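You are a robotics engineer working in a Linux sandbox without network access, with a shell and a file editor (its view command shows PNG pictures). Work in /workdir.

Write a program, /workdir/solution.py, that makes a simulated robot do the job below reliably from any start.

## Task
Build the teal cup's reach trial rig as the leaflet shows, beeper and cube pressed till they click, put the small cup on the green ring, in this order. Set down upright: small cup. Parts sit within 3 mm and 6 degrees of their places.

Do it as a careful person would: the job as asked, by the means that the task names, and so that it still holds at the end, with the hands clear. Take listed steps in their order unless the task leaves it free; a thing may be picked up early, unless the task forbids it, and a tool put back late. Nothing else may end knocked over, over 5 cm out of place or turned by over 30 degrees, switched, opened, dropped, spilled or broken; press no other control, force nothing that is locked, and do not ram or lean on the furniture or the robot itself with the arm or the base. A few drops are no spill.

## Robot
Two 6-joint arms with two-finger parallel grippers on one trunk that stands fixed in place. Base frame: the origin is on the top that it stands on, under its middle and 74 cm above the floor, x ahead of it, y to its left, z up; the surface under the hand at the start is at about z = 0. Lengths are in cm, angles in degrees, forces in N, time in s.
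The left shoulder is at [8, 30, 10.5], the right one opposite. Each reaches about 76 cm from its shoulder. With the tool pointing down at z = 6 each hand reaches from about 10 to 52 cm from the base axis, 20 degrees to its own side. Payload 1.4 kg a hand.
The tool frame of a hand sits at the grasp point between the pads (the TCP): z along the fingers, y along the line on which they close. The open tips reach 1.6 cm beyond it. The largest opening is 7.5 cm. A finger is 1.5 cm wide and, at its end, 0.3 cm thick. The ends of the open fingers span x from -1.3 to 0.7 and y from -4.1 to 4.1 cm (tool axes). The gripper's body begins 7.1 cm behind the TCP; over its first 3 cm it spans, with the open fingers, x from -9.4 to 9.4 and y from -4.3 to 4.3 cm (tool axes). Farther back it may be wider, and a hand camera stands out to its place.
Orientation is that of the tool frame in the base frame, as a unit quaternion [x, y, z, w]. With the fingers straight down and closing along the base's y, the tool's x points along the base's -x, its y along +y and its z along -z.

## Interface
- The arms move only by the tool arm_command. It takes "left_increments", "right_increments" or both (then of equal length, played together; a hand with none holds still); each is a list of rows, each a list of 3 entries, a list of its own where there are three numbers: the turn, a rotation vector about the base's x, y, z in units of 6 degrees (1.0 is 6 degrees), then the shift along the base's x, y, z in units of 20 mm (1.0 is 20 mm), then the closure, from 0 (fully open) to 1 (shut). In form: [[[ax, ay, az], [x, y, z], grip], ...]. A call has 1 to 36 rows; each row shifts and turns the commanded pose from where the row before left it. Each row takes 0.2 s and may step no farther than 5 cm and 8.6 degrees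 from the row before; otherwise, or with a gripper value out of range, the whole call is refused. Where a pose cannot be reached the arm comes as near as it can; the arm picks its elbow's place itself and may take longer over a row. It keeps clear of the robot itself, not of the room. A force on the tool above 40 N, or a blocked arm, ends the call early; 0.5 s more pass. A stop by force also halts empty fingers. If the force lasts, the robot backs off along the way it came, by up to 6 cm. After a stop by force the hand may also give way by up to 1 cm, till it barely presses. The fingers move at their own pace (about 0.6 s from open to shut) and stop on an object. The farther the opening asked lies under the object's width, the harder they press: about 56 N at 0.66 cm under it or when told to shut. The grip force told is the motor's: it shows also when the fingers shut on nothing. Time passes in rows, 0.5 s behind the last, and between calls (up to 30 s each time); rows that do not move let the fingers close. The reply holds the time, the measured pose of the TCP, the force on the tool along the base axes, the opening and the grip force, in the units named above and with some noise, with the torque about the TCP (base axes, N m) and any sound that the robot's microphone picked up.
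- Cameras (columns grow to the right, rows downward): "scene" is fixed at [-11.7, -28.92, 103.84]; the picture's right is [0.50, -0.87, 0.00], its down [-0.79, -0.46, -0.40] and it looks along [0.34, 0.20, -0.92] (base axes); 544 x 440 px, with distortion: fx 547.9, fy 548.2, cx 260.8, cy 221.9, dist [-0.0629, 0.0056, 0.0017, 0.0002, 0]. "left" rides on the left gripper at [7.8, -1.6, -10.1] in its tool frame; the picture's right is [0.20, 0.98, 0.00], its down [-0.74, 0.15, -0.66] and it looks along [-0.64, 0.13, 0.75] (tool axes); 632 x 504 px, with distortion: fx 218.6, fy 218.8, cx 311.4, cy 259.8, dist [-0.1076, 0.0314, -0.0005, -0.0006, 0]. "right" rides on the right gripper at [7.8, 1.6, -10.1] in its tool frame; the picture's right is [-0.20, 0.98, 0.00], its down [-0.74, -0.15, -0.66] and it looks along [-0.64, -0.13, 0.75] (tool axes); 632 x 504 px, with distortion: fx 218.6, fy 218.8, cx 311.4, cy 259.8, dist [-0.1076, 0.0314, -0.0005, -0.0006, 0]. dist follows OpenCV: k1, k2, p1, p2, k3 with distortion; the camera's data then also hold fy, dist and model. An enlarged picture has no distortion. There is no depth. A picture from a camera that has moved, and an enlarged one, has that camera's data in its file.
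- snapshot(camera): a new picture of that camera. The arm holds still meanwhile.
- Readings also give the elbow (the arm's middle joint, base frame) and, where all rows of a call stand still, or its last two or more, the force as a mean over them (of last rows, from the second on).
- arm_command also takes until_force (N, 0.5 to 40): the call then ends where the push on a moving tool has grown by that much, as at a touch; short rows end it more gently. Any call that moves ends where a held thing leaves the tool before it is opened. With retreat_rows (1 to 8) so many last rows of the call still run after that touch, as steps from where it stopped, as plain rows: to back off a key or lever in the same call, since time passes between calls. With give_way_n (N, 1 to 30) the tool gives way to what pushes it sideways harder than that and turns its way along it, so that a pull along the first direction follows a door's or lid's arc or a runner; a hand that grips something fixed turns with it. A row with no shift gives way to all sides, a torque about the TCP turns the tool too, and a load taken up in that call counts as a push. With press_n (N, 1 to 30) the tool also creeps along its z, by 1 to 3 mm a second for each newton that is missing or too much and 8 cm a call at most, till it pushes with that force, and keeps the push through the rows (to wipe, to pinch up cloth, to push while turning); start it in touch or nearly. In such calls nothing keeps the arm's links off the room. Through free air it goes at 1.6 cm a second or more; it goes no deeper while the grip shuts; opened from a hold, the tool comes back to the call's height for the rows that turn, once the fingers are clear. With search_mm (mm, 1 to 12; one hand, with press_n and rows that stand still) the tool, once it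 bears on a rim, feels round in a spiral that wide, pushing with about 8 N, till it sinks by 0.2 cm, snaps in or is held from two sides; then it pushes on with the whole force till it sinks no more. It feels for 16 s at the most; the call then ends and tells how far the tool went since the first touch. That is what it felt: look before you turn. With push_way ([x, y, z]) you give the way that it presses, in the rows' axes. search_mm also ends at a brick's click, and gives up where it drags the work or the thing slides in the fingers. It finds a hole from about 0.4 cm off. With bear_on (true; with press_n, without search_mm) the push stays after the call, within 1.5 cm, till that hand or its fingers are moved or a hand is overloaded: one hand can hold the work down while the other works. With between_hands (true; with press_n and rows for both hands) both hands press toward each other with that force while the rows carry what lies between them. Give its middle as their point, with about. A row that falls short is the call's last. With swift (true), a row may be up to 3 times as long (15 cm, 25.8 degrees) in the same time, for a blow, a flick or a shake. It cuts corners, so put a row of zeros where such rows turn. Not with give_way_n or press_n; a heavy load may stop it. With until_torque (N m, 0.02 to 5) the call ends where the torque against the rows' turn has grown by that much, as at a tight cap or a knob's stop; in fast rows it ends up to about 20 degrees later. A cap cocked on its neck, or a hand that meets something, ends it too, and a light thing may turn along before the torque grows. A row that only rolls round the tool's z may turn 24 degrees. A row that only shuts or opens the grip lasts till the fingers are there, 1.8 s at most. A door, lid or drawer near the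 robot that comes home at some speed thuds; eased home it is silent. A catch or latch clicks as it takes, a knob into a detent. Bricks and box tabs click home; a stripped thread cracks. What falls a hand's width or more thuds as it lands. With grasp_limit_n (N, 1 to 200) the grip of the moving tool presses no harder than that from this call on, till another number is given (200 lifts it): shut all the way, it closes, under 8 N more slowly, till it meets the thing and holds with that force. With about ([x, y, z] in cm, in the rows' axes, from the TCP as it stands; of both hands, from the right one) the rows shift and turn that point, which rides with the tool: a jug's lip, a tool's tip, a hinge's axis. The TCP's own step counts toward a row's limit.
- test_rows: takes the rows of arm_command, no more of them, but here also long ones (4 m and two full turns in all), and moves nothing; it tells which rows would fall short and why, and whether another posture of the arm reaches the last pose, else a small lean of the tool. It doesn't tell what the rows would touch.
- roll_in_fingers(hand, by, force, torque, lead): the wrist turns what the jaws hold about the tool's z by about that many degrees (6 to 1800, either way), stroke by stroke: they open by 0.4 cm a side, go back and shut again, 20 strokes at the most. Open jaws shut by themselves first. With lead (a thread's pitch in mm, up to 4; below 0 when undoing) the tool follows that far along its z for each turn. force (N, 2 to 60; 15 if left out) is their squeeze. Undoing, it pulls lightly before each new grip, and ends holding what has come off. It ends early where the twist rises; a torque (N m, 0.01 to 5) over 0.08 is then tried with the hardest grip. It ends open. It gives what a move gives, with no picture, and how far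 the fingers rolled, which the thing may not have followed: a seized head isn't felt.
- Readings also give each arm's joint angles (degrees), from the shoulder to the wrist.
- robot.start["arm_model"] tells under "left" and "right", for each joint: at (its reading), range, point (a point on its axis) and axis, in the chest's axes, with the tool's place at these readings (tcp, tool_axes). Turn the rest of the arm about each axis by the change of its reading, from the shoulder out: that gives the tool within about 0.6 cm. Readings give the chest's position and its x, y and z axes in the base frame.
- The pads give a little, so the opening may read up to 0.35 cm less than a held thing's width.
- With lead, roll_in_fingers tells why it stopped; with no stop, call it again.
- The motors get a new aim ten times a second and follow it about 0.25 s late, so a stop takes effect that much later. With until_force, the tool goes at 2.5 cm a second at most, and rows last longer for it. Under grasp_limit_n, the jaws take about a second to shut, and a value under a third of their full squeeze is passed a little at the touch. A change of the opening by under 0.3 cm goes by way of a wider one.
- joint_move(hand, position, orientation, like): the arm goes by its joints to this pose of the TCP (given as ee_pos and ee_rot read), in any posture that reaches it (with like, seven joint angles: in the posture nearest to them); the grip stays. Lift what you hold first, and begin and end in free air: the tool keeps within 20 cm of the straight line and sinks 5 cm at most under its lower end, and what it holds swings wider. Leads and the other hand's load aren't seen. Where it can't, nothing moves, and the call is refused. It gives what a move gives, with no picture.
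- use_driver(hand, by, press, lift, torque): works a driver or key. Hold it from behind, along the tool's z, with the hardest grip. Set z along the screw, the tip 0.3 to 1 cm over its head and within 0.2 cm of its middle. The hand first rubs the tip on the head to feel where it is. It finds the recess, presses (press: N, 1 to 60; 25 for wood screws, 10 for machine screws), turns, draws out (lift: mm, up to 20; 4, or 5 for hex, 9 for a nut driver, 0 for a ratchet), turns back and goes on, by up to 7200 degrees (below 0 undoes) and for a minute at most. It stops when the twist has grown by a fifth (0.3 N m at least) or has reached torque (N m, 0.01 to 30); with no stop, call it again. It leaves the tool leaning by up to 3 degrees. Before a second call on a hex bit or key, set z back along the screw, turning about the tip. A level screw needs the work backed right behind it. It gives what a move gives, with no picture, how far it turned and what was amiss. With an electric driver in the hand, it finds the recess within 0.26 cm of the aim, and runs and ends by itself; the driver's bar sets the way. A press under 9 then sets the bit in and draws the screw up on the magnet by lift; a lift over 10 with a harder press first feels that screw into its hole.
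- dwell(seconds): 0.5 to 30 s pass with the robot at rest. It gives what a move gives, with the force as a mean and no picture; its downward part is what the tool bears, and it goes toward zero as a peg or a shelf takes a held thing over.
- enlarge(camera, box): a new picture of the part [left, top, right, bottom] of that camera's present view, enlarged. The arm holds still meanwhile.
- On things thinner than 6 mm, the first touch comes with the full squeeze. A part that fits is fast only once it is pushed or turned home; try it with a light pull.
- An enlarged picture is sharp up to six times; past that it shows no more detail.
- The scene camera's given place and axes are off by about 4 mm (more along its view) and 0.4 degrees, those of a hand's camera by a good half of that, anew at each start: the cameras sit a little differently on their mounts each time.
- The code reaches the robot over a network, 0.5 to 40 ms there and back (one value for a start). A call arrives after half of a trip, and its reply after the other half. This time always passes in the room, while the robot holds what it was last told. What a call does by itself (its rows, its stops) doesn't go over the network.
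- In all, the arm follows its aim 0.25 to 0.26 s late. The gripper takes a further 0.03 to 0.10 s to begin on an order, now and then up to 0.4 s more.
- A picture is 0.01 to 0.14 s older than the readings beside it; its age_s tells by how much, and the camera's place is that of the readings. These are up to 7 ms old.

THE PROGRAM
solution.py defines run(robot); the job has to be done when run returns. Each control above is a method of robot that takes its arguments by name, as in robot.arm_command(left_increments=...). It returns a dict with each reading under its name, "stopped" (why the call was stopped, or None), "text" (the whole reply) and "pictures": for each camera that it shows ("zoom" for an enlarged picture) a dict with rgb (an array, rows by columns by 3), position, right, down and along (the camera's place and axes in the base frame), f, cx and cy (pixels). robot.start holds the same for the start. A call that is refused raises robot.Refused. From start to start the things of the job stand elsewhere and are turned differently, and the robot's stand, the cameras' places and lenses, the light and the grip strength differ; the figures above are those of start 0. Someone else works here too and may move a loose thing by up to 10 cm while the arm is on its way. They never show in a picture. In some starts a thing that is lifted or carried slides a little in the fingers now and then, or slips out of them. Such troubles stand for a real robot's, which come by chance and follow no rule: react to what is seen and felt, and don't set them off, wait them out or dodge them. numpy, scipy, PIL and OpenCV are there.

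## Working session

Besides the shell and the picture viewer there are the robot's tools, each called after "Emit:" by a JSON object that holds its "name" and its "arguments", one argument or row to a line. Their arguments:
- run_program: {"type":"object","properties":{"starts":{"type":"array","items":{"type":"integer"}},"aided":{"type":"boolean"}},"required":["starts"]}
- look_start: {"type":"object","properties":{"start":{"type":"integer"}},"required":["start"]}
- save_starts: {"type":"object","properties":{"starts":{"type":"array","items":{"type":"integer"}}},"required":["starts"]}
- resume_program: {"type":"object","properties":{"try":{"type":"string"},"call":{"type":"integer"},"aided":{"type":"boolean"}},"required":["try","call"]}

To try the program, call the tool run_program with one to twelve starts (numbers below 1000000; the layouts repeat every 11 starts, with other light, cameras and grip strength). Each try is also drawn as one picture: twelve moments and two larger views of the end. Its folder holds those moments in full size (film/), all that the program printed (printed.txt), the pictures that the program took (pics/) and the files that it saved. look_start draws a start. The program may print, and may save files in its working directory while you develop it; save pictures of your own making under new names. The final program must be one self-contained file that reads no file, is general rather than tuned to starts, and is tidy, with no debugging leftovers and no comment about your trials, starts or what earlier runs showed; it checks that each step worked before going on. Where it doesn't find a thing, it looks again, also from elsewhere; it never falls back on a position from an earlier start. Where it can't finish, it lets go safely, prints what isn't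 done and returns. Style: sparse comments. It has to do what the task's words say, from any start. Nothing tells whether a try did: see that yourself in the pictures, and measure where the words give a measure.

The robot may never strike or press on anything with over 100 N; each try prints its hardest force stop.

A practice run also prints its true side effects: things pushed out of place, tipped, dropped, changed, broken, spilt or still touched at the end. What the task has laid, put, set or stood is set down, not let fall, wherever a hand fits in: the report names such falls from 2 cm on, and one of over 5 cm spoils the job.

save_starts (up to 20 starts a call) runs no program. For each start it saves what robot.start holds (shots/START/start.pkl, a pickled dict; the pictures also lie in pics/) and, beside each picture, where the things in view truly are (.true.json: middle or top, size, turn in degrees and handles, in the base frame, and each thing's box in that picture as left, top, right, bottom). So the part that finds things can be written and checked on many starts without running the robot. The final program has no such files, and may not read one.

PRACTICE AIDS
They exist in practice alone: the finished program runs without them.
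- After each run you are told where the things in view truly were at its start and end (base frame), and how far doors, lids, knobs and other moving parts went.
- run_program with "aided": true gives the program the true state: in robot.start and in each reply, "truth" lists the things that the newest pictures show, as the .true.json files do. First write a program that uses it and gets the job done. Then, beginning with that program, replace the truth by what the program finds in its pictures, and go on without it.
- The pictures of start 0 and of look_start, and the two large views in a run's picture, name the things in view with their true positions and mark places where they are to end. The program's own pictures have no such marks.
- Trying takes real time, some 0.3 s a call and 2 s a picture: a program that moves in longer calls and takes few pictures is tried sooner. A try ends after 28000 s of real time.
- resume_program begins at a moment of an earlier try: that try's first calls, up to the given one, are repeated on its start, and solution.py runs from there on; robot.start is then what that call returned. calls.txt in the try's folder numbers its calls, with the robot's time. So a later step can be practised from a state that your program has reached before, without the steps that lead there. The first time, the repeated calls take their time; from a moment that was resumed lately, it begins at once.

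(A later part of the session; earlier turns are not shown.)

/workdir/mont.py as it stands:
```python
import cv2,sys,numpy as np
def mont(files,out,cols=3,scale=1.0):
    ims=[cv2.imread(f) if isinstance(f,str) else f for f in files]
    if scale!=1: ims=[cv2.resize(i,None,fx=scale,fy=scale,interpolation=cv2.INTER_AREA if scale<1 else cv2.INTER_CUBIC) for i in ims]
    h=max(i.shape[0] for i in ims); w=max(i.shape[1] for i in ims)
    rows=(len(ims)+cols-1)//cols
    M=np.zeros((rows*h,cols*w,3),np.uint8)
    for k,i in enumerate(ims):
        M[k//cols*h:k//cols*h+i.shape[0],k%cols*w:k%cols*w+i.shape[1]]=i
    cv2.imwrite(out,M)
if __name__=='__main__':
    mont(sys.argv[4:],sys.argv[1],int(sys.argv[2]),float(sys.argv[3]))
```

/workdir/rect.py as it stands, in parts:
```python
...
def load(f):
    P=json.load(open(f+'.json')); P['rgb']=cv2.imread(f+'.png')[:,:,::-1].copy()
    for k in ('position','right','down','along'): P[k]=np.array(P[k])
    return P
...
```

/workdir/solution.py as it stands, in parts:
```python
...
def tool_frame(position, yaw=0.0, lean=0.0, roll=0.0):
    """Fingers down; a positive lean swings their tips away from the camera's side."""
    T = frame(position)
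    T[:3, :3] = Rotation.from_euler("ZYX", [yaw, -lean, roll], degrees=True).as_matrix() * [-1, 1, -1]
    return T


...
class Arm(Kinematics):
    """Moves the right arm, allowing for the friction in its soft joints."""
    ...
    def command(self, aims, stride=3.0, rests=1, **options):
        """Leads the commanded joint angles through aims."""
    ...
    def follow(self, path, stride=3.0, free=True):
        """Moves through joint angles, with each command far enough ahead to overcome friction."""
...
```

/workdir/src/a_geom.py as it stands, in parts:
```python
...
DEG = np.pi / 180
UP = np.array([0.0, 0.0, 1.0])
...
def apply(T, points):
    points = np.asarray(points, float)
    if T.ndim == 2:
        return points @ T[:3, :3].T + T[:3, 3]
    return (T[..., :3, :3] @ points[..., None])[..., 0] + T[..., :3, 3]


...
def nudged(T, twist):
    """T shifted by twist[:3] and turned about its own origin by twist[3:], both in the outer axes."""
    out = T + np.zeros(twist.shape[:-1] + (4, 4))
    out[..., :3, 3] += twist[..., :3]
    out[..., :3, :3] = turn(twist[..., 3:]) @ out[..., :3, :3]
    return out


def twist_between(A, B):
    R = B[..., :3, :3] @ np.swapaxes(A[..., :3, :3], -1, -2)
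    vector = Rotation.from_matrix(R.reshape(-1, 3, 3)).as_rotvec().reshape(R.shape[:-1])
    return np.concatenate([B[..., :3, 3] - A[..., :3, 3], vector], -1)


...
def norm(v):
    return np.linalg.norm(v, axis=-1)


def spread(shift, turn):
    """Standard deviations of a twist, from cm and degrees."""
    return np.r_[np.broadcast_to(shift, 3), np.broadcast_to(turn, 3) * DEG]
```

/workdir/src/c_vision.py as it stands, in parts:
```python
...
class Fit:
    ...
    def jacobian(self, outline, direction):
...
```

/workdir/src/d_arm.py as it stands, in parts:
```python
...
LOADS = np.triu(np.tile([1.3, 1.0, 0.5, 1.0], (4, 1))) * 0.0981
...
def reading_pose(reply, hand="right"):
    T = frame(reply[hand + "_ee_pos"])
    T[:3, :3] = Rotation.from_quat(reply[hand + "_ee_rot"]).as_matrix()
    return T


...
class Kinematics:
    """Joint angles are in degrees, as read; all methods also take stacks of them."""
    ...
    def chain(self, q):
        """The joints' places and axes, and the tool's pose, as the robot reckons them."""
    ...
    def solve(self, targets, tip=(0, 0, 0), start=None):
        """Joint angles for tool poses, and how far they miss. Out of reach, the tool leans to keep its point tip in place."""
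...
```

```bash
cd /workdir; cat > sec.sh <<'EOF'
#!/bin/bash
# sec.sh run from to
sed -n "/== $2/,/== $3/p" /workdir/runs/$1/debug.txt | sed 's/ lead \[[^]]*\]//; s/ dcam.*//; s/ [a-z]*\( [12]\)\?:0.00\/0//g; s/ err .*//; s/  */ /g; s/\[ /[/g' | cut -c1-160
EOF
chmod +x sec.sh; ./sec.sh 011_start5 'place cup' zzz | head -28; echo; ./sec.sh 011_start14 'place screen' 'pick rail' | head -60
```

```text
== place cup call 193 t=286.8 cpu=67
 [194] travel at [18.48 -38.52 9.12] F [-0.5 -0.7 -0.1] w 6.52 rel [-0.13 0.11 2.32] tilt [-0.32 0.11] yaw -0.1
 fit62 [195] v1 base:0.78/209 post 1:0.42/16 post 2:0.24/2 beeper:0.72/46 screen:0.25/21 rail:0.41/11 cup:0.57/189
 grip [2.64 -0.01 4.83] d [0.12 -0.01 0.05 -0.08 0.38 0.06] rel [-0.02 0.03 2.21] tilt [0.32 0.05] yaw -0.4
 fit63 [196] v2 base:0.63/502 post 1:0.43/16 post 2:0.19/4 beeper:0.73/46 screen:0.45/27 rail:0.41/11 cup:0.47/454
 grip [2.63 0.01 4.84] d [-0.01 0.02 0.01 -0.08 -0. 0.04] rel [-0.04 0.04 2.21] tilt [0.29 0.06] yaw -0.5
 [197] straight at [18.36 -38.54 7.62] F [0.1 0.3 1. ] w 6.52 rel [-0.11 -0.09 0.72] tilt [0.13 -0.16] yaw -0.0
 [198] nudge at [18.45 -38.64 7.61] F [-0.1 0.6 -0.3] w 6.52 rel [0.01 0.03 0.71] tilt [0.02 0.23] yaw 0.3
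 fit64 [199] v1 base:0.77/216 post 1:0.43/13 post 2:0.00/1 beeper:0.71/45 screen:0.93/22 rail:0.00/1 cup:0.52/191
 grip [2.53 -0. 4.72] d [-0.1 -0.02 -0.12 0.15 -1.69 -0.08] rel [-0.04 0.06 0.87] tilt [-1.65 0.15] yaw 0.4
 fit65 [200] v2 base:0.65/504 post 1:0.43/13 post 2:0.00/1 beeper:0.71/45 screen:0.97/20 rail:0.00/1 cup:0.48/467
 grip [2.57 0.01 4.66] d [0.04 0.02 -0.06 0.07 0.17 -0.04] rel [-0.03 -0.01 0.88] tilt [-1.77 0.31] yaw 0.4
 [201] nudge at [18.45 -38.42 7.16] F [-0.6 -0.1 -0.6] w 6.52 rel [-0.24 -0.24 0.44] tilt [0.46 -0.53] yaw 1.9
 [202] nudge at [18.62 -38.66 7.44] F [0.3 0.4 -1.9] w 6.52 rel [0.04 0.01 0.72] tilt [-0.04 0.24] yaw 2.4
 [203] nudge at [18.67 -38.73 6.99] F [-0.7 0.4 1.8] w 6.52 rel [0.06 -0.01 0.27] tilt [0.85 -0.26] yaw 5.2
 [204] push at [18.66 -38.69 6.98] F [-0.4 0.41 5.6 ] w 6.52 rel [0. -0.03 0.26] tilt [0.91 -0.47] yaw 5.2
 [205] straight at [18.66 -38.66 7.69] F [-0.6 0. 0.1] w 6.52 rel [0.02 0.09 0.97] tilt [-0.4 0.26] yaw 0.3
 [206] straight at [18.69 -38.73 7.45] F [-0.5 0.1 0. ] w 6.52 rel [0.06 0.07 0.73] tilt [0.13 -0.15] yaw -0.1
 [207] nudge at [18.63 -38.67 7.5 ] F [-0.1 0. 0.3] w 6.52 rel [0.05 0.06 0.77] tilt [-0.34 0.34] yaw -0.2
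 fit66 [208] v1 base:0.75/218 post 1:0.45/13 beeper:0.73/45 screen:0.93/20 cup:0.53/194
 grip [2.53 -0.01 4.68] d [-0.04 -0.02 0.02 0.04 -0.43 -0.02] rel [0.07 0.09 0.78] tilt [-0.71 0.35] yaw -0.1
 fit67 [209] v2 base:0.64/489 post 1:0.45/13 beeper:0.72/45 screen:0.94/20 cup:0.48/474
 grip [2.56 0.01 4.65] d [0.03 0.01 -0.03 0.03 0.27 -0.02] rel [0.07 0.04 0.77] tilt [-0.54 0.42] yaw -0.2
 [210] nudge at [18.55 -38.6 7.29] F [-0.2 -0.5 0.1] w 6.52 rel [-0.07 -0.09 0.59] tilt [-0.02 -0.44] yaw -0.7
 [211] nudge at [18.62 -38.67 7.46] F [-0.1 -1.4 -0.1] w 6.52 rel [0.07 0.04 0.76] tilt [-0.48 0.59] yaw 0.2
 [212] nudge at [18.56 -38.6 7.23] F [0.5 0.2 -1.1] w 6.52 rel [-0.07 -0.11 0.52] tilt [0.25 -0.42] yaw -0.1
 [213] nudge at [18.61 -38.68 7.47] F [-1.5 -0.3 -1.1] w 6.52 rel [0.09 0.04 0.76] tilt [-0.44 0.63] yaw 0.4
 [214] nudge at [18.57 -38.62 7.32] F [-0.2 -0.7 -0.1] w 6.52 rel [-0.03 -0.06 0.61] tilt [-0.01 -0.15] yaw -0.3

== place screen call 93 t=149.3 cpu=42
 [94] travel at [28.89 -45.36 19.79] F [-1. 0.4 -1. ] w 0.39 rel [0.06 0.13 10.46] tilt [-0.76 0.41] yaw 0.0
 fit34 [95] v1 base:0.86/137 post 1:0.01/28 post 2:0.72/51 beeper:0.90/51 screen:0.91/40
 grip [1.89 0.01 4.5 ] d [0.04 0.01 -0.01 -0.11 -0.04 0.06] rel [0.04 0.16 10.46] tilt [-1.08 0.43] yaw -0.2
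 fit35 [96] v2 base:0.85/380 post 1:0.05/63 post 2:0.68/147 beeper:0.79/106 screen:0.91/119
 grip [1.89 0.02 4.49] d [0.01 0.01 -0. -0.05 -0.03 0.06] rel [0.06 0.12 10.42] tilt [-1.1 0.48] yaw -0.3
 [97] straight at [28.75 -45.3 18.44] F [0.7 -0.2 -0.6] w 0.39 rel [-0.01 -0.16 9.1 ] tilt [0.2 -0.09] yaw -0.0
 [98] nudge at [28.8 -45.42 18.39] F [-0.7 0.8 -1.1] w 0.39 rel [0.09 -0.08 9.05] tilt [0.15 -0.11] yaw -0.5
 [99] nudge at [28.92 -45.38 18.5 ] F [-1.1 -1. -0.5] w 0.39 rel [0.02 0.05 9.16] tilt [-0.12 0.04] yaw -0.3
 fit36 [100] v1 base:0.87/151 post 1:0.14/43 post 2:0.66/52 beeper:0.90/51 screen:0.91/40
 grip [1.87 0.02 4.5 ] d [-0.03 -0. 0.01 0. -0.11 -0.07] rel [0.13 0.04 9.2 ] tilt [-0.05 0.12] yaw -0.2
 fit37 [101] v2 base:0.84/390 post 1:0.16/98 post 2:0.67/140 beeper:0.79/115 screen:0.91/116
 grip [1.87 0.02 4.5 ] d [0. 0.01 -0. -0.02 0.01 0.01] rel [0.13 0.03 9.16] tilt [-0.02 0.1 ] yaw -0.2
 [102] nudge at [28.93 -45.35 18.48] F [0. 0.2 -0.2] w 0.39 rel [0.05 0.01 9.14] tilt [-0.06 -0.26] yaw 0.0
 [103] nudge at [28.93 -45.35 18.48] F [-0.4 0.1 0.2] w 0.39 rel [0.02 0.02 9.14] tilt [-0.18 -0.42] yaw -0.1
 [104] nudge at [28.94 -45.36 17.71] F [0.5 0.4 0.4] w 0.39 rel [0.04 0. 8.37] tilt [0.16 -0.52] yaw -0.1
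 [105] straight at [28.92 -46. 13.27] F [-3.5 2.9 26.6] w 0.37 rel [0.92 0.55 3.96] tilt [-3.41 3.8 ] yaw -0.3
 [106] push at [28.77 -46.02 13.79] F [-1.12 -0.06 9.22] w 0.37 rel [1.02 0.45 4.49] tilt [-3.78 4.22] yaw -0.4
 [107] push at [28.69 -45.98 13.82] F [-1.54 -1.15 5.14] w 0.37 rel [0.99 0.34 4.52] tilt [-3.61 4.14] yaw -0.5
 [108] push at [28.62 -45.97 13.83] F [-1.13 -0.37 4.87] w 0.36 rel [1. 0.27 4.53] tilt [-3.55 4.08] yaw -0.5
 [109] push at [28.58 -45.97 13.82] F [-0.31 0.36 4.13] w 0.36 rel [1.01 0.22 4.52] tilt [-3.46 4.04] yaw -0.6
 [110] push at [28.57 -45.98 13.86] F [-0.64 1.05 0.39] w 0.36 rel [1.03 0.21 4.55] tilt [-3.44 4.05] yaw -0.6
 [111] jaws at [28.62 -45.94 13.86] F [-0.72 0.46 -0.39] w 1.89 
 [112] straight at [28.76 -46. 20. ] F [-1.8 1. -1.3] w 1.89 
 fit38 [113] v1 base:0.91/156 post 1:0.04/19 post 2:0.53/48 beeper:0.92/47 screen:0.21/56
 placed screen [1.03 0.21 4.55] [-3.44 4.05]
== pick rail call 113 t=180.8 cpu=48
```

```bash
cd /workdir && ./sec.sh 011_start14 'pick post 1' 'pick screen' | cut -c1-130; python3 mont.py tmp/m.png 3 0.7 runs/011_start5/fit0{63,65,67}.jpg runs/011_start14/fit0{28,30,31}.jpg
```

```text
== pick post 1 call 58 t=93.2 cpu=28
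 grasp yaw 93 lean 25
 [59] travel at [20.11 -2.45 15.2 ] F [-0.3 0.4 0.7] w 4.19 
 fit23 [60] v1 board:0.59/39 post 1:0.51/92 screen:0.91/30 rail:0.74/25
 fit24 [61] v2 board:0.53/115 post 1:0.48/349 screen:0.92/68 rail:0.55/69
 [62] straight at [20.16 -2.51 13.82] F [1.2 1.9 2.1] w 4.19 
 [63] straight at [20.06 -2.55 10.07] F [0.7 0.3 -0.2] w 4.19 
 fit25 [64] v1 board:0.68/57 post 1:0.52/104
 [65] nudge at [20.23 -2.62 10.14] F [1.7 0.8 0.5] w 4.19 
 [66] jaws at [20.23 -2.62 10.16] F [-0.07 0.41 0.14] w 1.92 
 [67] straight at [20.1 -2.63 12.98] F [-0.2 -0.8 -3. ] w 1.92 
== place post 1 call 67 t=108.0 cpu=31
 [68] travel at [30.28 -37.84 14.75] F [1. -0.3 0.4] w 1.92 rel [0.21 -0.18 4.01] tilt [-0.07 0.17] yaw -0.0
 fit26 [69] v1 base:0.86/181 post 1:0.75/97 post 2:0.48/52 beeper:0.88/41
 grip [3.65 -0.04 8.64] d [-0.09 -0.04 0.08 0.31 -0.58 -0.08] rel [0.16 0.04 3.88] tilt [-0.7 0.54] yaw -0.1
 fit27 [70] v2 base:0.86/459 post 1:0.58/232 post 2:0.48/52 beeper:0.89/41
 grip [3.59 -0.05 8.66] d [-0.06 -0.01 0.02 0.13 -0.3 -0. ] rel [0.18 0.11 3.81] tilt [-1.09 0.98] yaw -0.2
 [71] straight at [30.49 -37.71 13.23] F [-0.1 1. 0.1] w 1.92 rel [-0.04 0.01 2.46] tilt [0.06 -0.07] yaw 0.3
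 fit28 [72] v1 base:0.83/186 post 1:0.72/101 post 2:0.52/51 beeper:0.88/49
 grip [3.63 -0.05 8.65] d [0.04 -0. -0.01 0.03 0.06 0.02] rel [-0.05 -0.04 2.52] tilt [0.18 -0.12] yaw 0.2
 fit29 [73] v2 base:0.82/394 post 1:0.57/234 post 2:0.52/51 beeper:0.87/49
 grip [3.59 -0.06 8.66] d [-0.04 -0. 0. 0.05 -0.19 0. ] rel [-0.03 -0. 2.5 ] tilt [-0.08 0.03] yaw 0.1
 [74] nudge at [30.37 -37.71 12.79] F [0.6 0.1 2. ] w 1.92 rel [-0.01 -0.14 2.02] tilt [0.11 -0.02] yaw 0.2
 [75] push at [30.34 -37.68 12.75] F [0.32 -0.39 4.7 ] w 1.92 rel [-0.03 -0.21 1.97] tilt [0.3 -0.06] yaw 0.2
 [76] straight at [30.91 -37.86 12.55] F [-2.5 1.4 10.3] w 1.92 rel [-0.01 0.9 1.81] tilt [-2.72 0.67] yaw -0.2
 [77] push at [30.87 -37.85 12.59] F [0.23 -0.16 5.61] w 1.92 rel [-0.01 0.86 1.85] tilt [-2.73 0.66] yaw -0.2
 [78] push at [30.85 -37.77 12.56] F [0.57 -0.75 5.71] w 1.92 rel [-0.08 0.81 1.81] tilt [-2.63 0.69] yaw -0.1
 [79] push at [30.84 -37.79 12.55] F [0.53 -0.1 7.72] w 1.92 rel [-0.06 0.8 1.8 ] tilt [-2.61 0.67] yaw -0.1
 [80] push at [30.84 -37.78 12.54] F [0.93 -0.46 8.63] w 1.92 rel [-0.05 0.79 1.79] tilt [-2.56 0.76] yaw -0.1
 [81] push at [31. -37.85 12.56] F [0.41 -0.14 -0.29] w 1.92 rel [-0.03 1. 1.82] tilt [-2.78 0.85] yaw -0.1
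 [82] jaws at [31. -37.84 12.56] F [0.63 -0.47 0.09] w 3.43 
 [83] straight at [31.12 -37.85 17.79] F [-1.3 -0.3 -1.7] w 3.43 
 fit30 [84] v1 base:0.82/164 post 1:0.45/99 post 2:0.53/55 beeper:0.90/14
 placed post 1 [0.03 0.94 1.82] [-3.33 0.78]
== pick screen call 84 t=135.6 cpu=39
```

View /workdir/tmp/m.png

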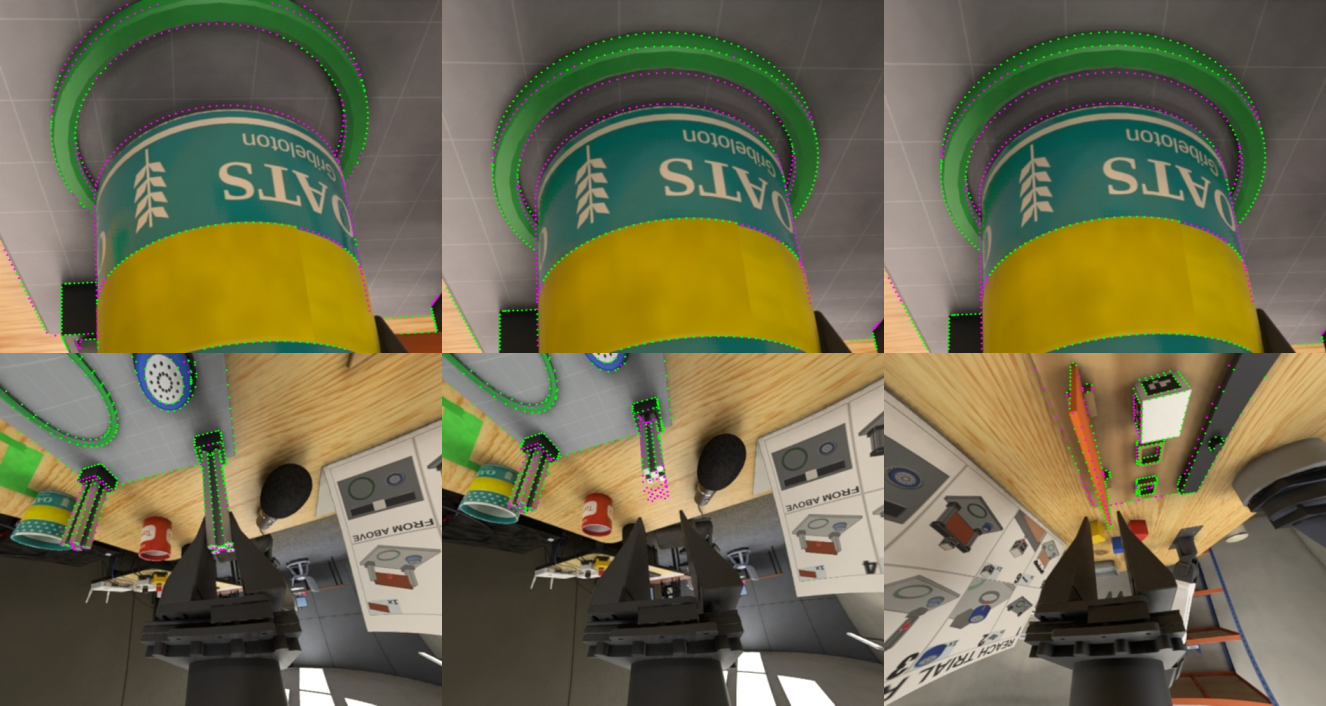

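```bash
cd /workdir && cat > t10.py <<'EOF'
from dev import *
import matplotlib; matplotlib.use('Agg'); import matplotlib.pyplot as plt
EOF
python3 -c "import matplotlib; print(matplotlib.__version__)"; cat > t10.py <<'EOF'
from dev import *
D=[]
for ri,d in enumerate(sorted(glob.glob('runs/01[01]_*'))):
    LOG,st=pickle.load(open(d+'/log.pkl','rb')); K=Kinematics(st)
    for e in LOG:
        if e[0]=='arm_command': kw,r=e[1],e[2]
        if e[0]=='state':
            _,aim,q,bias,(aim0,q0)=e
            if norm(np.array(r['right_contact_force']))>3.2 or 'right_mean force' in r: continue
            P,Z,T=K.chain(q); m=np.vstack([(P[1:4]+P[2:5])/2,apply(T,[-4,0,-12])])
            tq=np.r_[0,((np.cross(UP,m[None]-P[1:5,None])*Z[1:5,None]).sum(-1)*LOADS).sum(-1),0]
            D.append(np.r_[ri,aim-q,q-q0,aim-aim0,tq,q,aim0-q0])
D=np.array(D); pickle.dump(D,open('tmp/fric.pkl','wb')); print(len(D))
for j in range(6):
    lead,dq,da,tq,l0=D[:,1+j],D[:,7+j],D[:,13+j],D[:,19+j],D[:,31+j]
    for lo,hi in((.12,.4),(.4,1.5),(1.5,8)):
        m=(np.abs(dq)>lo)&(np.abs(dq)<hi)&(np.abs(lead)<1.3); s=np.sign(dq)
        X=np.c_[np.ones(len(s)),s,tq,s*np.abs(tq)][m]; p=np.linalg.lstsq(X,lead[m],rcond=None)[0]; r=lead[m]-X@p
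        print(j+1,(lo,hi),m.sum(),p,'res %.2f mad %.2f'%(r.std(),1.48*np.median(np.abs(r))),'tq',tq.min().round(1),tq.max().round(1),'per run w',np.array([np.mean((r*s[m])[D[m,0]==k]) for k in range(7)]))
    m=(np.abs(dq)<.06)&(np.abs(da)>.1); print('   stuck leads pct',np.percentile(lead[m],[2,10,50,90,98]),m.sum())
EOF
OMP_NUM_THREADS=1 python3 t10.py 2>&1 | grep -v Warn
```

```text
772
1 (0.12, 0.4) 234 [-0.06  0.07  0.    0.  ] res 0.29 mad 0.26 tq 0.0 0.0 per run w [ 0.02  0.03  0.04  0.01  0.09 -0.06 -0.09]
1 (0.4, 1.5) 85 [-0.06  0.22  0.    0.  ] res 0.24 mad 0.24 tq 0.0 0.0 per run w [-0.08 -0.02 -0.04  0.01  0.11 -0.    0.02]
1 (1.5, 8) 17 [0.   0.32 0.   0.  ] res 0.34 mad 0.15 tq 0.0 0.0 per run w [-0.15 -0.21  0.08 -0.12  0.08  0.2   0.09]
   stuck leads pct [-0.7  -0.44 -0.06  0.14  0.28] 94
2 (0.12, 0.4) 120 [ 0.    0.12 -0.01  0.05] res 0.40 mad 0.36 tq -0.5 11.2 per run w [-0.04  0.1  -0.01 -0.04  0.04 -0.02  0.02]
2 (0.4, 1.5) 225 [ 0.06  0.15 -0.02  0.07] res 0.29 mad 0.26 tq -0.5 11.2 per run w [ 0.04  0.01  0.08  0.02 -0.02 -0.02 -0.05]
2 (1.5, 8) 67 [ 0.16  0.13 -0.04  0.08] res 0.27 mad 0.27 tq -0.5 11.2 per run w [-0.05 -0.1   0.02  0.14  0.04 -0.04  0.03]
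   stuck leads pct [-1.21 -0.71 -0.14  0.32  0.7 ] 114
3 (0.12, 0.4) 54 [-2.83  3.33  0.52 -0.54] res 0.43 mad 0.43 tq 4.5 5.8 per run w [-0.07 -0.01 -0.1  -0.06  0.26 -0.12  0.11]
3 (0.4, 1.5) 83 [ 1.43 -0.59 -0.29  0.2 ] res 0.36 mad 0.36 tq 4.5 5.8 per run w [ 0.06 -0.06  0.19 -0.13  0.01 -0.11  0.1 ]
3 (1.5, 8) 219 [ 0.32 -0.13 -0.07  0.11] res 0.36 mad 0.33 tq 4.5 5.8 per run w [-0.14  0.02 -0.    0.12  0.02  0.01 -0.02]
   stuck leads pct [-1.1  -0.49 -0.13  0.26  0.37] 102
4 (0.12, 0.4) 85 [-0.02  0.08  0.02  0.41] res 0.34 mad 0.30 tq -0.1 0.8 per run w [-0.04 -0.08 -0.    0.11  0.21  0.18 -0.11]
4 (0.4, 1.5) 121 [-0.01  0.46 -0.24 -0.47] res 0.35 mad 0.38 tq -0.1 0.8 per run w [-0.05 -0.16  0.12 -0.03 -0.05  0.09  0.17]
4 (1.5, 8) 212 [-0.02  0.38 -0.08 -0.05] res 0.31 mad 0.26 tq -0.1 0.8 per run w [-0.08 -0.01  0.03  0.11 -0.    0.02 -0.08]
   stuck leads pct [-1.01 -0.41 -0.08  0.41  1.43] 75
5 (0.12, 0.4) 196 [-0.02  0.32 -0.28 -0.25] res 0.22 mad 0.20 tq -0.2 0.2 per run w [ 0.02  0.02 -0.13  0.04  0.1  -0.01 -0.05]
5 (0.4, 1.5) 109 [-0.01  0.33 -0.32 -0.15] res 0.24 mad 0.18 tq -0.2 0.2 per run w [-0.01 -0.04  0.04  0.02  0.12 -0.09  0.03]
5 (1.5, 8) 36 [-0.05  0.31  1.41  0.79] res 0.29 mad 0.24 tq -0.2 0.2 per run w [ 0.15  0.18 -0.02 -0.11  0.02  0.01 -0.18]
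   stuck leads pct [-0.59 -0.24 -0.04  0.24  0.52] 124
6 (0.12, 0.4) 227 [-0.05  0.3   0.    0.  ] res 0.28 mad 0.22 tq 0.0 0.0 per run w [ 0.03 -0.01 -0.05 -0.09  0.02  0.1   0.03]
6 (0.4, 1.5) 160 [-0.17  0.28  0.    0.  ] res 0.31 mad 0.30 tq 0.0 0.0 per run w [-0.14  0.09  0.03 -0.05  0.15 -0.02  0.01]
6 (1.5, 8) 34 [-0.19  0.26  0.    0.  ] res 0.40 mad 0.30 tq 0.0 0.0 per run w [-0.46 -0.07  0.17 -0.1  -0.25  0.3  -0.06]
   stuck leads pct [-0.75 -0.39 -0.04  0.24  0.45] 97Traceback (most recent call last):
  File "<string>", line 1, in <module>
    import matplotlib; print(matplotlib.__version__)
    ^^^^^^^^^^^^^^^^^
ModuleNotFoundError: No module named 'matplotlib'
```

```bash
cd /workdir && cat > t11.py <<'EOF'
from dev import *
D=pickle.load(open('tmp/fric.pkl','rb')); st=pickle.load(open('shots/0/start.pkl','rb')); K=Kinematics(st)
lead,dq,tq,q=D[:,1:7],D[:,7:13],D[:,19:25],D[:,25:31]
P,Z,T=K.chain(q); Ji=np.linalg.inv(K.jacobian(P,Z,T[:,:3,3]))*spread(1,1)
rows=[];y=[];jj=[];ii=[]
for i in range(len(D)):
    for j in range(6):
        if .15<abs(dq[i,j])<8 and abs(lead[i,j])<1.5:
            x=np.zeros(42+24); k=int(D[i,0]); x[6*k:6*k+6]=Ji[i,j]; s=np.sign(dq[i,j]); x[42+4*j:46+4*j]=[1,s,tq[i,j]*(j==1),s*abs(tq[i,j])*(j==1)]
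            rows.append(x);y.append(lead[i,j]);jj.append(j);ii.append(i)
X=np.array(rows);y=np.array(y);jj=np.array(jj);ii=np.array(ii)
p=np.linalg.solve(X.T@X+.01*np.eye(66),X.T@y); r=y-X@p
print(p[:42].reshape(7,6)); print(p[42:].reshape(6,4)); print([r[jj==j].std().round(2) for j in range(6)])
for k in (0,5):
  for j in (0,1,2):
    m=(jj==j)&(D[ii,0]==k); print(k,j,' '.join('%d'%(v*100) for v in r[m][:70]))
EOF
OMP_NUM_THREADS=1 python3 t11.py; sed -n '/== place cup/,$p' runs/011_start5/debug.txt | grep nudge | sed -n '6,20p' | sed 's/ F .*rel/ rel/' | cut -c1-150
```

```text
[[ 0.02 -0.05 -0.04 -0.08 -0.02 -0.15]
 [-0.07  0.02 -0.05 -0.07 -0.07  0.08]
 [ 0.04 -0.04 -0.07 -0.    0.04 -0.08]
 [ 0.02 -0.06 -0.11 -0.21  0.01 -0.03]
 [ 0.04 -0.12 -0.03 -0.13 -0.17 -0.18]
 [ 0.11 -0.11 -0.06 -0.08 -0.05 -0.11]
 [-0.05 -0.14  0.03 -0.05  0.05 -0.03]]
[[ 0.02  0.13  0.    0.  ]
 [-0.01  0.14 -0.01  0.06]
 [-0.17  0.43  0.    0.  ]
 [ 0.01  0.31  0.    0.  ]
 [-0.1   0.32  0.    0.  ]
 [-0.05  0.29  0.    0.  ]]
[np.float64(0.23), np.float64(0.3), np.float64(0.34), np.float64(0.32), np.float64(0.22), np.float64(0.25)]
0 0 15 17 17 -6 1 -3 10 -18 20 23 21 15 1 32 -30 7 -3 -9 3 9 -7 -15 -5 9 58 -14 61
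0 1 23 -4 -42 25 6 -9 0 3 1 -16 -5 -81 -69 -45 -15 26 1 -9 4 11 -43 -16 -13 85 89 32 43 21 -30 -24 27 62 41 21 -17 13 38 21 -1 -4 -25 -39 -67 -20 -6 -37 30 2 8
0 2 -21 -32 15 -1 6 -28 -19 -19 -32 -11 11 -3 130 -64 42 9 -6 -12 -17 -19 -10 0 11 -32 -19 45 6 -10 -11 -20 111 -22 -36 -51 -22 -5 -17 2 -11 23 33 -2 9 -4 12
5 0 -50 34 70 -7 11 -12 -11 28 49 -9 14 -7 51 19 -6 7 10 -13 -18 -24 13 -11 -14 -42 9 8 -16 -18 -30 -34 -3 21 15 28 1 -28 39 12 -15 0 -18 8 17 18 59 27 -7 -20
5 1 -14 -34 -51 0 -60 -50 -41 -33 46 30 -27 -14 -40 -8 -29 -43 -36 8 -11 -43 79 13 11 9 1 -29 -35 15 0 16 18 17 104 10 -23 15 13 12 24 -10 31 25 -27 43 9 11 -34 70 9 21 30 -2 42 77
5 2 49 7 -13 9 25 16 -2 -1 -22 -2 10 -16 -11 27 -18 -70 -34 27 34 20 32 -57 -50 -52 27 -16 26 12 -12 -1 -62 -20 36 -33 34 10 11 -5 -33 -17 -13 11 27 46 124 43
    [210] nudge at [ 18.55 -38.6    7.29] lead [-0.5   0.5  -0.49  0.09 -0.06 -0.31] rel [-0.07 -0.09  0.59] tilt [-0.02 -0.44] yaw -0.7
    [211] nudge at [ 18.62 -38.67   7.46] lead [-0.48  0.31 -0.51  0.26 -0.26 -0.87] rel [0.07 0.04 0.76] tilt [-0.48  0.59] yaw 0.2
    [212] nudge at [ 18.56 -38.6    7.23] lead [-0.52  0.16 -0.41  0.02 -0.04 -0.12] rel [-0.07 -0.11  0.52] tilt [ 0.25 -0.42] yaw -0.1
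    [213] nudge at [ 18.61 -38.68   7.47] lead [-0.41  0.12 -0.52  0.25 -0.19 -0.75] rel [0.09 0.04 0.76] tilt [-0.44  0.63] yaw 0.4
    [214] nudge at [ 18.57 -38.62   7.32] lead [-0.51  0.38 -0.5   0.18 -0.09 -0.33] rel [-0.03 -0.06  0.61] tilt [-0.01 -0.15] yaw -0.3
    [215] nudge at [ 18.59 -38.67   7.53] lead [-0.65  0.43 -0.59  0.28 -0.21 -0.68] rel [0.07 0.03 0.82] tilt [-0.62  0.59] yaw -0.4
    [216] nudge at [ 18.6  -38.64   7.27] lead [-0.23  0.27 -0.39  0.07  0.09 -0.43] rel [-0.01 -0.04  0.57] tilt [ 0.02 -0.08] yaw 0.3
    [217] nudge at [ 18.63 -38.75   6.96] lead [-0.31  1.08 -0.34 -0.05 -0.7  -0.96] rel [ 0.11 -0.04  0.26] tilt [0.52 0.01] yaw 3.1
    [221] nudge at [ 18.69 -38.62   7.35] lead [-0.6   0.34 -0.51  0.86 -0.12 -1.17] rel [-0.06  0.02  0.65] tilt [ 0.29 -0.34] yaw 0.3
    [224] nudge at [ 18.61 -38.71   7.52] lead [-0.42  0.41 -0.64  0.41  0.14 -0.11] rel [ 0.1  -0.    0.82] tilt [-0.1   0.34] yaw 0.1
    [225] nudge at [ 18.64 -38.63   7.31] lead [-0.15  0.34 -0.48  0.37 -0.05 -0.61] rel [-0.03 -0.04  0.61] tilt [ 0.47 -0.2 ] yaw 0.8
    [226] nudge at [ 18.68 -38.62   7.42] lead [-0.59 -0.   -0.61  0.55 -0.26 -0.58] rel [-0.02  0.03  0.72] tilt [0.18 0.16] yaw 0.8
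    [227] nudge at [ 18.69 -38.65   6.93] lead [-0.28  0.2   0.34 -0.27 -0.01 -0.48] rel [0.03 0.05 0.23] tilt [0.08 0.34] yaw 1.3
    [231] nudge at [ 18.66 -38.65   7.39] lead [-0.4   0.54 -0.32  0.21 -0.27 -0.83] rel [-0.03 -0.03  0.68] tilt [ 0.51 -0.35] yaw 0.4
    [234] nudge at [ 18.66 -38.64   7.39] lead [-0.5   0.21 -0.33  0.34 -0.36 -1.23] rel [-0.04 -0.01  0.68] tilt [ 0.23 -0.4 ] yaw 0.4
```

```bash
cd /workdir && cat > t11.py <<'EOF'
from dev import *
D=pickle.load(open('tmp/fric.pkl','rb'))
lead,dq,tq,q,da=D[:,1:7],D[:,7:13],D[:,19:25],D[:,25:31],D[:,13:19]
cl=np.cumsum(np.r_[0,(norm(np.diff(q,axis=0))>12)|(np.diff(D[:,0])!=0)])
for j in range(6):
  for lo,hi in ((.1,.3),(.3,.8),(.8,8)):
    m=(np.abs(dq[:,j])>.1)&(np.abs(dq[:,j])<8)&(np.abs(lead[:,j])<1.5); s=np.sign(dq[:,j])
    c=np.unique(cl[m],return_inverse=True)[1]; a=np.abs(dq[:,j])
    X=np.c_[np.eye(c.max()+1)[c],np.c_[s*(a<.3),s*(a>=.3)*(a<.8),s*(a>=.8),s*np.abs(tq[:,j])*(j==1)][m]]
  p=np.linalg.solve(X.T@X+1e-3*np.eye(X.shape[1]),X.T@lead[m,j]); r=lead[m,j]-X@p
  print(j+1,p[-4:],'res',np.sqrt((r**2).sum()/(len(r)-X.shape[1])).round(2),'mad',(1.48*np.median(np.abs(r))).round(2),'bias sd',p[:-4].std().round(2))
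# one long sequence
k=np.bincount(cl).argmax(); 
for i in np.flatnonzero(cl==k)[:24]: print(' | '.join('%5.2f %5.2f %5.2f'%(da[i,j],dq[i,j],lead[i,j]) for j in range(6)))
EOF
OMP_NUM_THREADS=1 python3 t11.py
```

```text
1 [0.05 0.1  0.12 0.  ] res 0.16 mad 0.09 bias sd 0.23
2 [0.04 0.15 0.17 0.07] res 0.24 mad 0.17 bias sd 0.37
3 [0.27 0.37 0.44 0.  ] res 0.32 mad 0.2 bias sd 0.28
4 [0.16 0.2  0.35 0.  ] res 0.29 mad 0.21 bias sd 0.29
5 [0.19 0.3  0.32 0.  ] res 0.21 mad 0.13 bias sd 0.22
6 [0.25 0.24 0.34 0.  ] res 0.22 mad 0.13 bias sd 0.25
13.58 13.78 -0.46 | -38.14 -38.59  0.10 | 27.74 26.17  0.32 | 15.33 16.53 -0.33 | -4.28 -4.65  0.11 | -11.61 -11.38 -0.41
-1.00 -0.67 -0.79 |  0.57 -0.10  0.78 |  3.16  3.41  0.07 | -2.85 -2.79 -0.39 | -1.37 -0.62 -0.64 | -1.69 -1.11 -0.99
 0.24  0.12 -0.66 |  0.17  0.09  0.85 | -0.43  0.00 -0.36 | -0.17 -0.32 -0.24 |  0.37  0.09 -0.36 | -0.33 -0.31 -1.00
 1.64  1.48 -0.49 |  2.06  2.40  0.51 | -1.21 -0.50 -1.07 |  0.34  0.40 -0.30 |  1.53  1.03  0.14 |  0.37 -0.40 -0.24
-0.14 -0.06 -0.58 | -0.25 -0.10  0.36 | -0.42 -0.49 -1.00 |  0.40 -0.08  0.17 | -0.38 -0.01 -0.23 | -1.32 -0.63 -0.92
-0.06 -0.11 -0.53 |  2.93  2.29  1.00 |  0.46 -0.26 -0.28 | -0.08  0.27 -0.17 | -1.05 -0.53 -0.76 | -3.63 -3.18 -1.37
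 0.57  0.31 -0.35 | -3.89 -3.32  0.21 | -0.56  0.28 -0.10 | -2.15 -0.70 -0.24 |  0.40  1.07  0.35 |  6.36  5.62  0.10
 0.05  0.08 -0.38 |  0.92  0.81  0.32 |  0.33  0.10  0.13 | -0.33 -0.43 -0.14 |  0.14  0.26  0.24 |  0.21  0.47 -0.16
-0.20  0.01 -0.59 | -0.92 -1.00  0.40 |  0.20  0.43 -0.10 |  0.32 -0.15  0.32 | -0.35  0.02 -0.13 | -0.29  0.09 -0.54
 0.01 -0.08 -0.50 |  0.80  0.70  0.50 | -0.39 -0.00 -0.49 | -0.15  0.08  0.09 |  0.02 -0.06 -0.06 |  0.76  0.53 -0.31
 0.30  0.28 -0.48 | -0.88 -0.69  0.31 | -0.00  0.02 -0.51 |  0.08 -0.09  0.26 | -0.06  0.15 -0.26 | -1.36 -0.80 -0.87
-0.16 -0.12 -0.52 |  0.90  1.05  0.16 |  0.02 -0.08 -0.41 | -0.09  0.16  0.02 |  0.15 -0.08 -0.04 |  1.04  0.28 -0.12
 0.23  0.12 -0.41 | -1.03 -0.99  0.12 | -0.08  0.02 -0.52 |  0.16 -0.08  0.25 | -0.08  0.07 -0.19 | -1.14 -0.50 -0.75
-0.21 -0.11 -0.51 |  0.86  0.59  0.38 |  0.02  0.00 -0.50 | -0.08 -0.00  0.18 |  0.07 -0.02 -0.09 |  1.13  0.71 -0.33
-0.11  0.03 -0.65 | -0.95 -1.00  0.43 |  0.00  0.10 -0.59 | -0.00 -0.10  0.28 | -0.02  0.10 -0.21 | -0.25  0.10 -0.68
 0.40 -0.01 -0.23 |  1.05  1.22  0.27 |  0.10 -0.11 -0.39 | -0.10  0.10  0.07 |  0.10 -0.20  0.09 | -0.45 -0.70 -0.43
-0.27 -0.20 -0.31 |  2.35  1.53  1.08 | -0.11 -0.16 -0.34 |  0.10  0.22 -0.05 | -1.28 -0.50 -0.70 | -3.82 -3.29 -0.96
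 0.57  0.35 -0.21 | -2.67 -2.13  0.16 | -2.17 -0.21 -1.18 | -0.73 -0.16  0.81 | -0.09  0.91  0.19 |  4.10  3.68  0.11
 0.06  0.10 -0.24 |  0.95  0.51  0.59 |  1.10  0.00 -0.08 | -0.91 -0.24  0.14 | -0.75 -0.17 -0.39 |  0.03  0.41 -0.26
-0.20  0.15 -0.60 |  0.25  0.50  0.34 | -0.49 -0.06 -0.51 |  0.92  0.20  0.86 |  0.31  0.04 -0.12 | -1.42 -0.51 -1.17
 0.15 -0.03 -0.42 | -0.81 -0.88  0.41 | -0.06  0.06 -0.64 | -0.39  0.06  0.41 |  0.58  0.31  0.14 |  1.07  0.01 -0.11
 0.49  0.22 -0.15 |  0.92  0.99  0.34 |  0.06 -0.10 -0.48 |  0.06  0.11  0.37 | -0.31 -0.11 -0.05 | -1.01 -0.51 -0.61
-0.24  0.20 -0.59 | -0.85 -0.50 -0.00 | -0.10  0.04 -0.61 |  0.11 -0.08  0.55 | -0.11  0.09 -0.26 |  0.23  0.19 -0.58
 0.20 -0.11 -0.28 |  0.29  0.09  0.20 |  2.04  1.08  0.34 | -1.93 -1.11 -0.27 |  0.09 -0.15 -0.01 | -0.61 -0.70 -0.48
```

```bash
cd /workdir && sed -n '20,22p' runs/011_start5/calls.txt | cut -c1-300; cat > t12.py <<'EOF'
from dev import *
def ik(K,T,q):
    q=q.copy()
    for _ in range(4):
        P,Z,F=K.chain(q); q+=np.linalg.solve(K.jacobian(P,Z,F[:,:3,3]),twist_between(F,T)[...,None])[...,0]
    return q
for dec in (9,3,2,1):
  R=[]
  for d in sorted(glob.glob('runs/011_*')):
    LOG,st=pickle.load(open(d+'/log.pkl','rb')); K=Kinematics(st); T=reading_pose(st); Ts=[];Q=[];DQ=[]
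    for e in LOG:
        if e[0]=='arm_command' and 'right_increments' in e[1]:
            r=e[2]
            for w,v,g in e[1]['right_increments']: T=nudged(T,np.r_[np.round(v,dec)*2,np.round(w,dec)*6*DEG])
        if e[0]=='state' and norm(np.array(r['right_contact_force']))<3.2 and 'right_mean force' not in r: Ts.append(T);Q.append(e[2]);DQ.append(e[2]-e[4][1])
    Q=np.array(Q);DQ=np.array(DQ); lead=ik(K,np.array(Ts),Q)-Q
    P,Z,F=K.chain(Q); Ji=np.linalg.inv(K.jacobian(P,Z,F[:,:3,3]))*spread(1,1)
    i,j=np.nonzero((np.abs(DQ)>.3)&(np.abs(DQ)<8)); X=np.c_[Ji[i,j],np.eye(6)[j]*np.sign(DQ[i,j])[:,None],j==2]; y=lead[i,j]
    r=y-X@np.linalg.lstsq(X,y,rcond=None)[0]; R.append([1.48*np.median(np.abs(r[j==k])) for k in range(6)])
  print(dec,np.mean(R,0))
EOF
OMP_NUM_THREADS=1 python3 t12.py
```

```text
20 37.7 s enlarge
21 39.3 s arm_command
22 40.4 s arm_command
9 [0.21 0.32 0.32 0.32 0.22 0.26]
3 [0.21 0.32 0.33 0.31 0.22 0.25]
2 [0.36 0.47 0.47 0.43 0.42 0.47]
1 [4.54 3.46 3.89 4.24 3.93 3.8 ]
```

```bash
cd /workdir && cat src/[a-d]_*.py > solution.py && cat >> solution.py <<'EOF'
import pickle
def run(robot):
    a=Arm(robot); out=[]
    def go(aim,tag,rests=1):
        a.command([aim],rests=rests); out.append((tag,a.aim.copy(),a.q.copy(),a.reply['time']))
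    a.follow([a.solve(tool_frame((30,-25,17),30,10))[0]])
    for pose in (tool_frame((30,-27,13.5),85,25),):
        a.follow([a.solve(pose)[0]]); c=a.aim.copy()
        for k in range(3): go(c,'hold',3)
        for j in range(6):
            for s in list(range(1,9))+list(range(7,-9,-1))+[-4,0]: go(c+np.eye(6)[j]*s*.15,f'ramp{j}')
        rnd=np.random.default_rng(0)
        for name,amps,rep in (('dA',np.arange(1.5,0.05,-.15),1),('dB',np.arange(1.0,0.05,-.12),2)):
            for k in range(7):
                go(c+rnd.normal(size=6)*1.0,'away')
                aims=[c+(-1)**i*A*np.array([.5,1,1,1,1,1]) for i,A in enumerate(amps) for _ in range(rep)]+[c]
                a.command(aims); out.append((name,a.aim.copy(),a.q.copy(),a.reply['time']))
    pickle.dump(out,open('out.pkl','wb'))
EOF
```

```text
(no output)
```

Emit:
{"name": "run_program", "arguments": {
  "starts": [5],
  "aided": true
}}

```text
start 5: the program ran to its end; ended at 218 s after 189 calls; force stops 0; side effects: none; picture: runs/012_start5/film.png
truly, at the start (base frame, cm): trial base middle [21.8, -34.9, 1.8], turned -94.0 degrees; slotted post middle [20.3, 7.8, 6.3], turned -98.0 degrees; slotted post middle [19.4, 1.4, 6.3], turned -98.0 degrees; orange screen middle [25.5, -1.6, 4.6], turned -98.0 degrees; top rail middle [12.3, 1.4, 2.3], turned -98.0 degrees; marker cube middle [18.6, -4.1, 2.6], turned -98.0 degrees; blue beeper middle [17.6, -10.5, 2.0], turned -98.0 degrees; small cup middle [25.4, -57.1, 4.1], turned -130.0 degrees; green ring top [19.0, -38.7, 1.4], turned -94.0 degrees; foam windscreen middle [42.0, -21.7, 3.7], turned -26.0 degrees; microphone middle [47.5, -24.4, 2.8], turned -26.0 degrees; microphone mute button middle [50.6, -26.0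, 4.3], slid to -0.0 (shut 0.0, open 0.2); blue wooden block middle [28.0, 30.0, 2.0], turned -93.0 degrees; yellow wooden block middle [33.0, 19.0, 2.0], turned -76.0 degrees; cereal bowl middle [52.0, 37.0, 3.4], turned -90.0 degrees; red wooden block middle [23.0, 22.0, 2.0], turned -110.0 degrees
truly, at the end (base frame, cm): trial base middle [21.8, -34.9, 1.8], turned -94.0 degrees; slotted post middle [20.3, 7.8, 6.3], turned -98.0 degrees; slotted post middle [19.4, 1.4, 6.3], turned -98.0 degrees; orange screen middle [25.5, -1.6, 4.6], turned -98.0 degrees; top rail middle [12.3, 1.4, 2.3], turned -98.0 degrees; marker cube middle [18.6, -4.1, 2.6], turned -98.0 degrees; blue beeper middle [17.6, -10.5, 2.0], turned -98.0 degrees; small cup middle [25.4, -57.1, 4.1], turned -130.0 degrees; blue wooden block middle [28.0, 30.0, 2.0], turned -93.0 degrees; yellow wooden block middle [33.0, 19.0, 2.0], turned -76.0 degrees; cereal bowl middle [52.0, 37.0, 3.4], turned -90.0 degrees; foam windscreen middle [42.0, -21.7, 3.7], turned -26.0 degrees; red wooden block middle [23.0, 22.0, 2.0], turned -110.0 degrees; microphone middle [47.5, -24.4, 2.8], turned -26.0 degrees; green wooden block middle [22.0, 40.0, 2.0], turned -59.0 degrees; microphone mute button middle [50.6, -26.0, 4.3], slid to -0.0 (shut 0.0, open 0.2)
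truly, parts that move: microphone mute button slides from 0 (shut) to 2 (open) mm: -0 at the start, -0 to -0 on the way, -0 at the end
```

```bash
cd /workdir && cat > t13.py <<'EOF'
from dev import *
o=pickle.load(open('runs/012_start5/out.pkl','rb')); c=o[0][1]
for e in o[:3]: print(e[2]-c)
for j in range(6):
    Q=np.array([e[2]-c for e in o if e[0]==f'ramp{j}']); print(j,' '.join('%d'%round(v*100) for v in Q[:,j]),'| others sd',np.diff(Q,axis=0).std(0))
for n in('dA','dB'):
    Q=np.array([e[2]-c for e in o if e[0]==n]); print(n,Q.mean(0),Q.std(0))
EOF
python3 t13.py
```

```text
[ 0.03  0.46 -0.39  0.06  0.28  0.09]
[ 0.03  0.45 -0.39  0.07  0.28  0.09]
[ 0.03  0.46 -0.38  0.07  0.28  0.09]
0 2 12 20 30 34 41 41 63 60 60 46 46 37 37 26 12 -1 -20 -30 -47 -59 -71 -89 -99 -49 -38 | others sd [0.15 0.03 0.02 0.02 0.05 0.07]
1 33 34 35 43 43 43 44 114 114 106 106 106 85 85 56 55 32 31 8 -16 -17 -44 -45 -71 -71 -35 | others sd [0.04 0.2  0.04 0.05 0.01 0.01]
2 0 4 8 9 20 30 57 82 81 80 81 80 79 63 62 62 29 29 13 -19 -20 -31 -52 -79 -78 -48 | others sd [0.05 0.05 0.16 0.02 0.05 0.04]
3 -4 -3 8 6 6 35 54 56 55 55 58 59 53 53 57 14 15 13 -9 -9 -32 -29 -55 -53 -54 -52 | others sd [0.07 0.03 0.04 0.14 0.01 0.05]
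4 21 21 20 39 39 51 51 58 58 59 59 58 58 52 41 41 41 40 -9 -9 -12 -13 -59 -59 -58 -39 | others sd [0.08 0.01 0.02 0.05 0.15 0.07]
5 -5 -3 38 38 37 38 38 38 38 38 38 27 27 28 28 6 6 -13 -13 -42 -42 -64 -83 -83 -74 -44 | others sd [0.04 0.01 0.02 0.01 0.05 0.14]
dA [ 0.1  -0.1  -0.02  0.35  0.18 -0.01] [0.08 0.1  0.11 0.05 0.1  0.15]
dB [ 0.14 -0.15 -0.24  0.38  0.26  0.31] [0.06 0.07 0.05 0.12 0.05 0.1 ]
```

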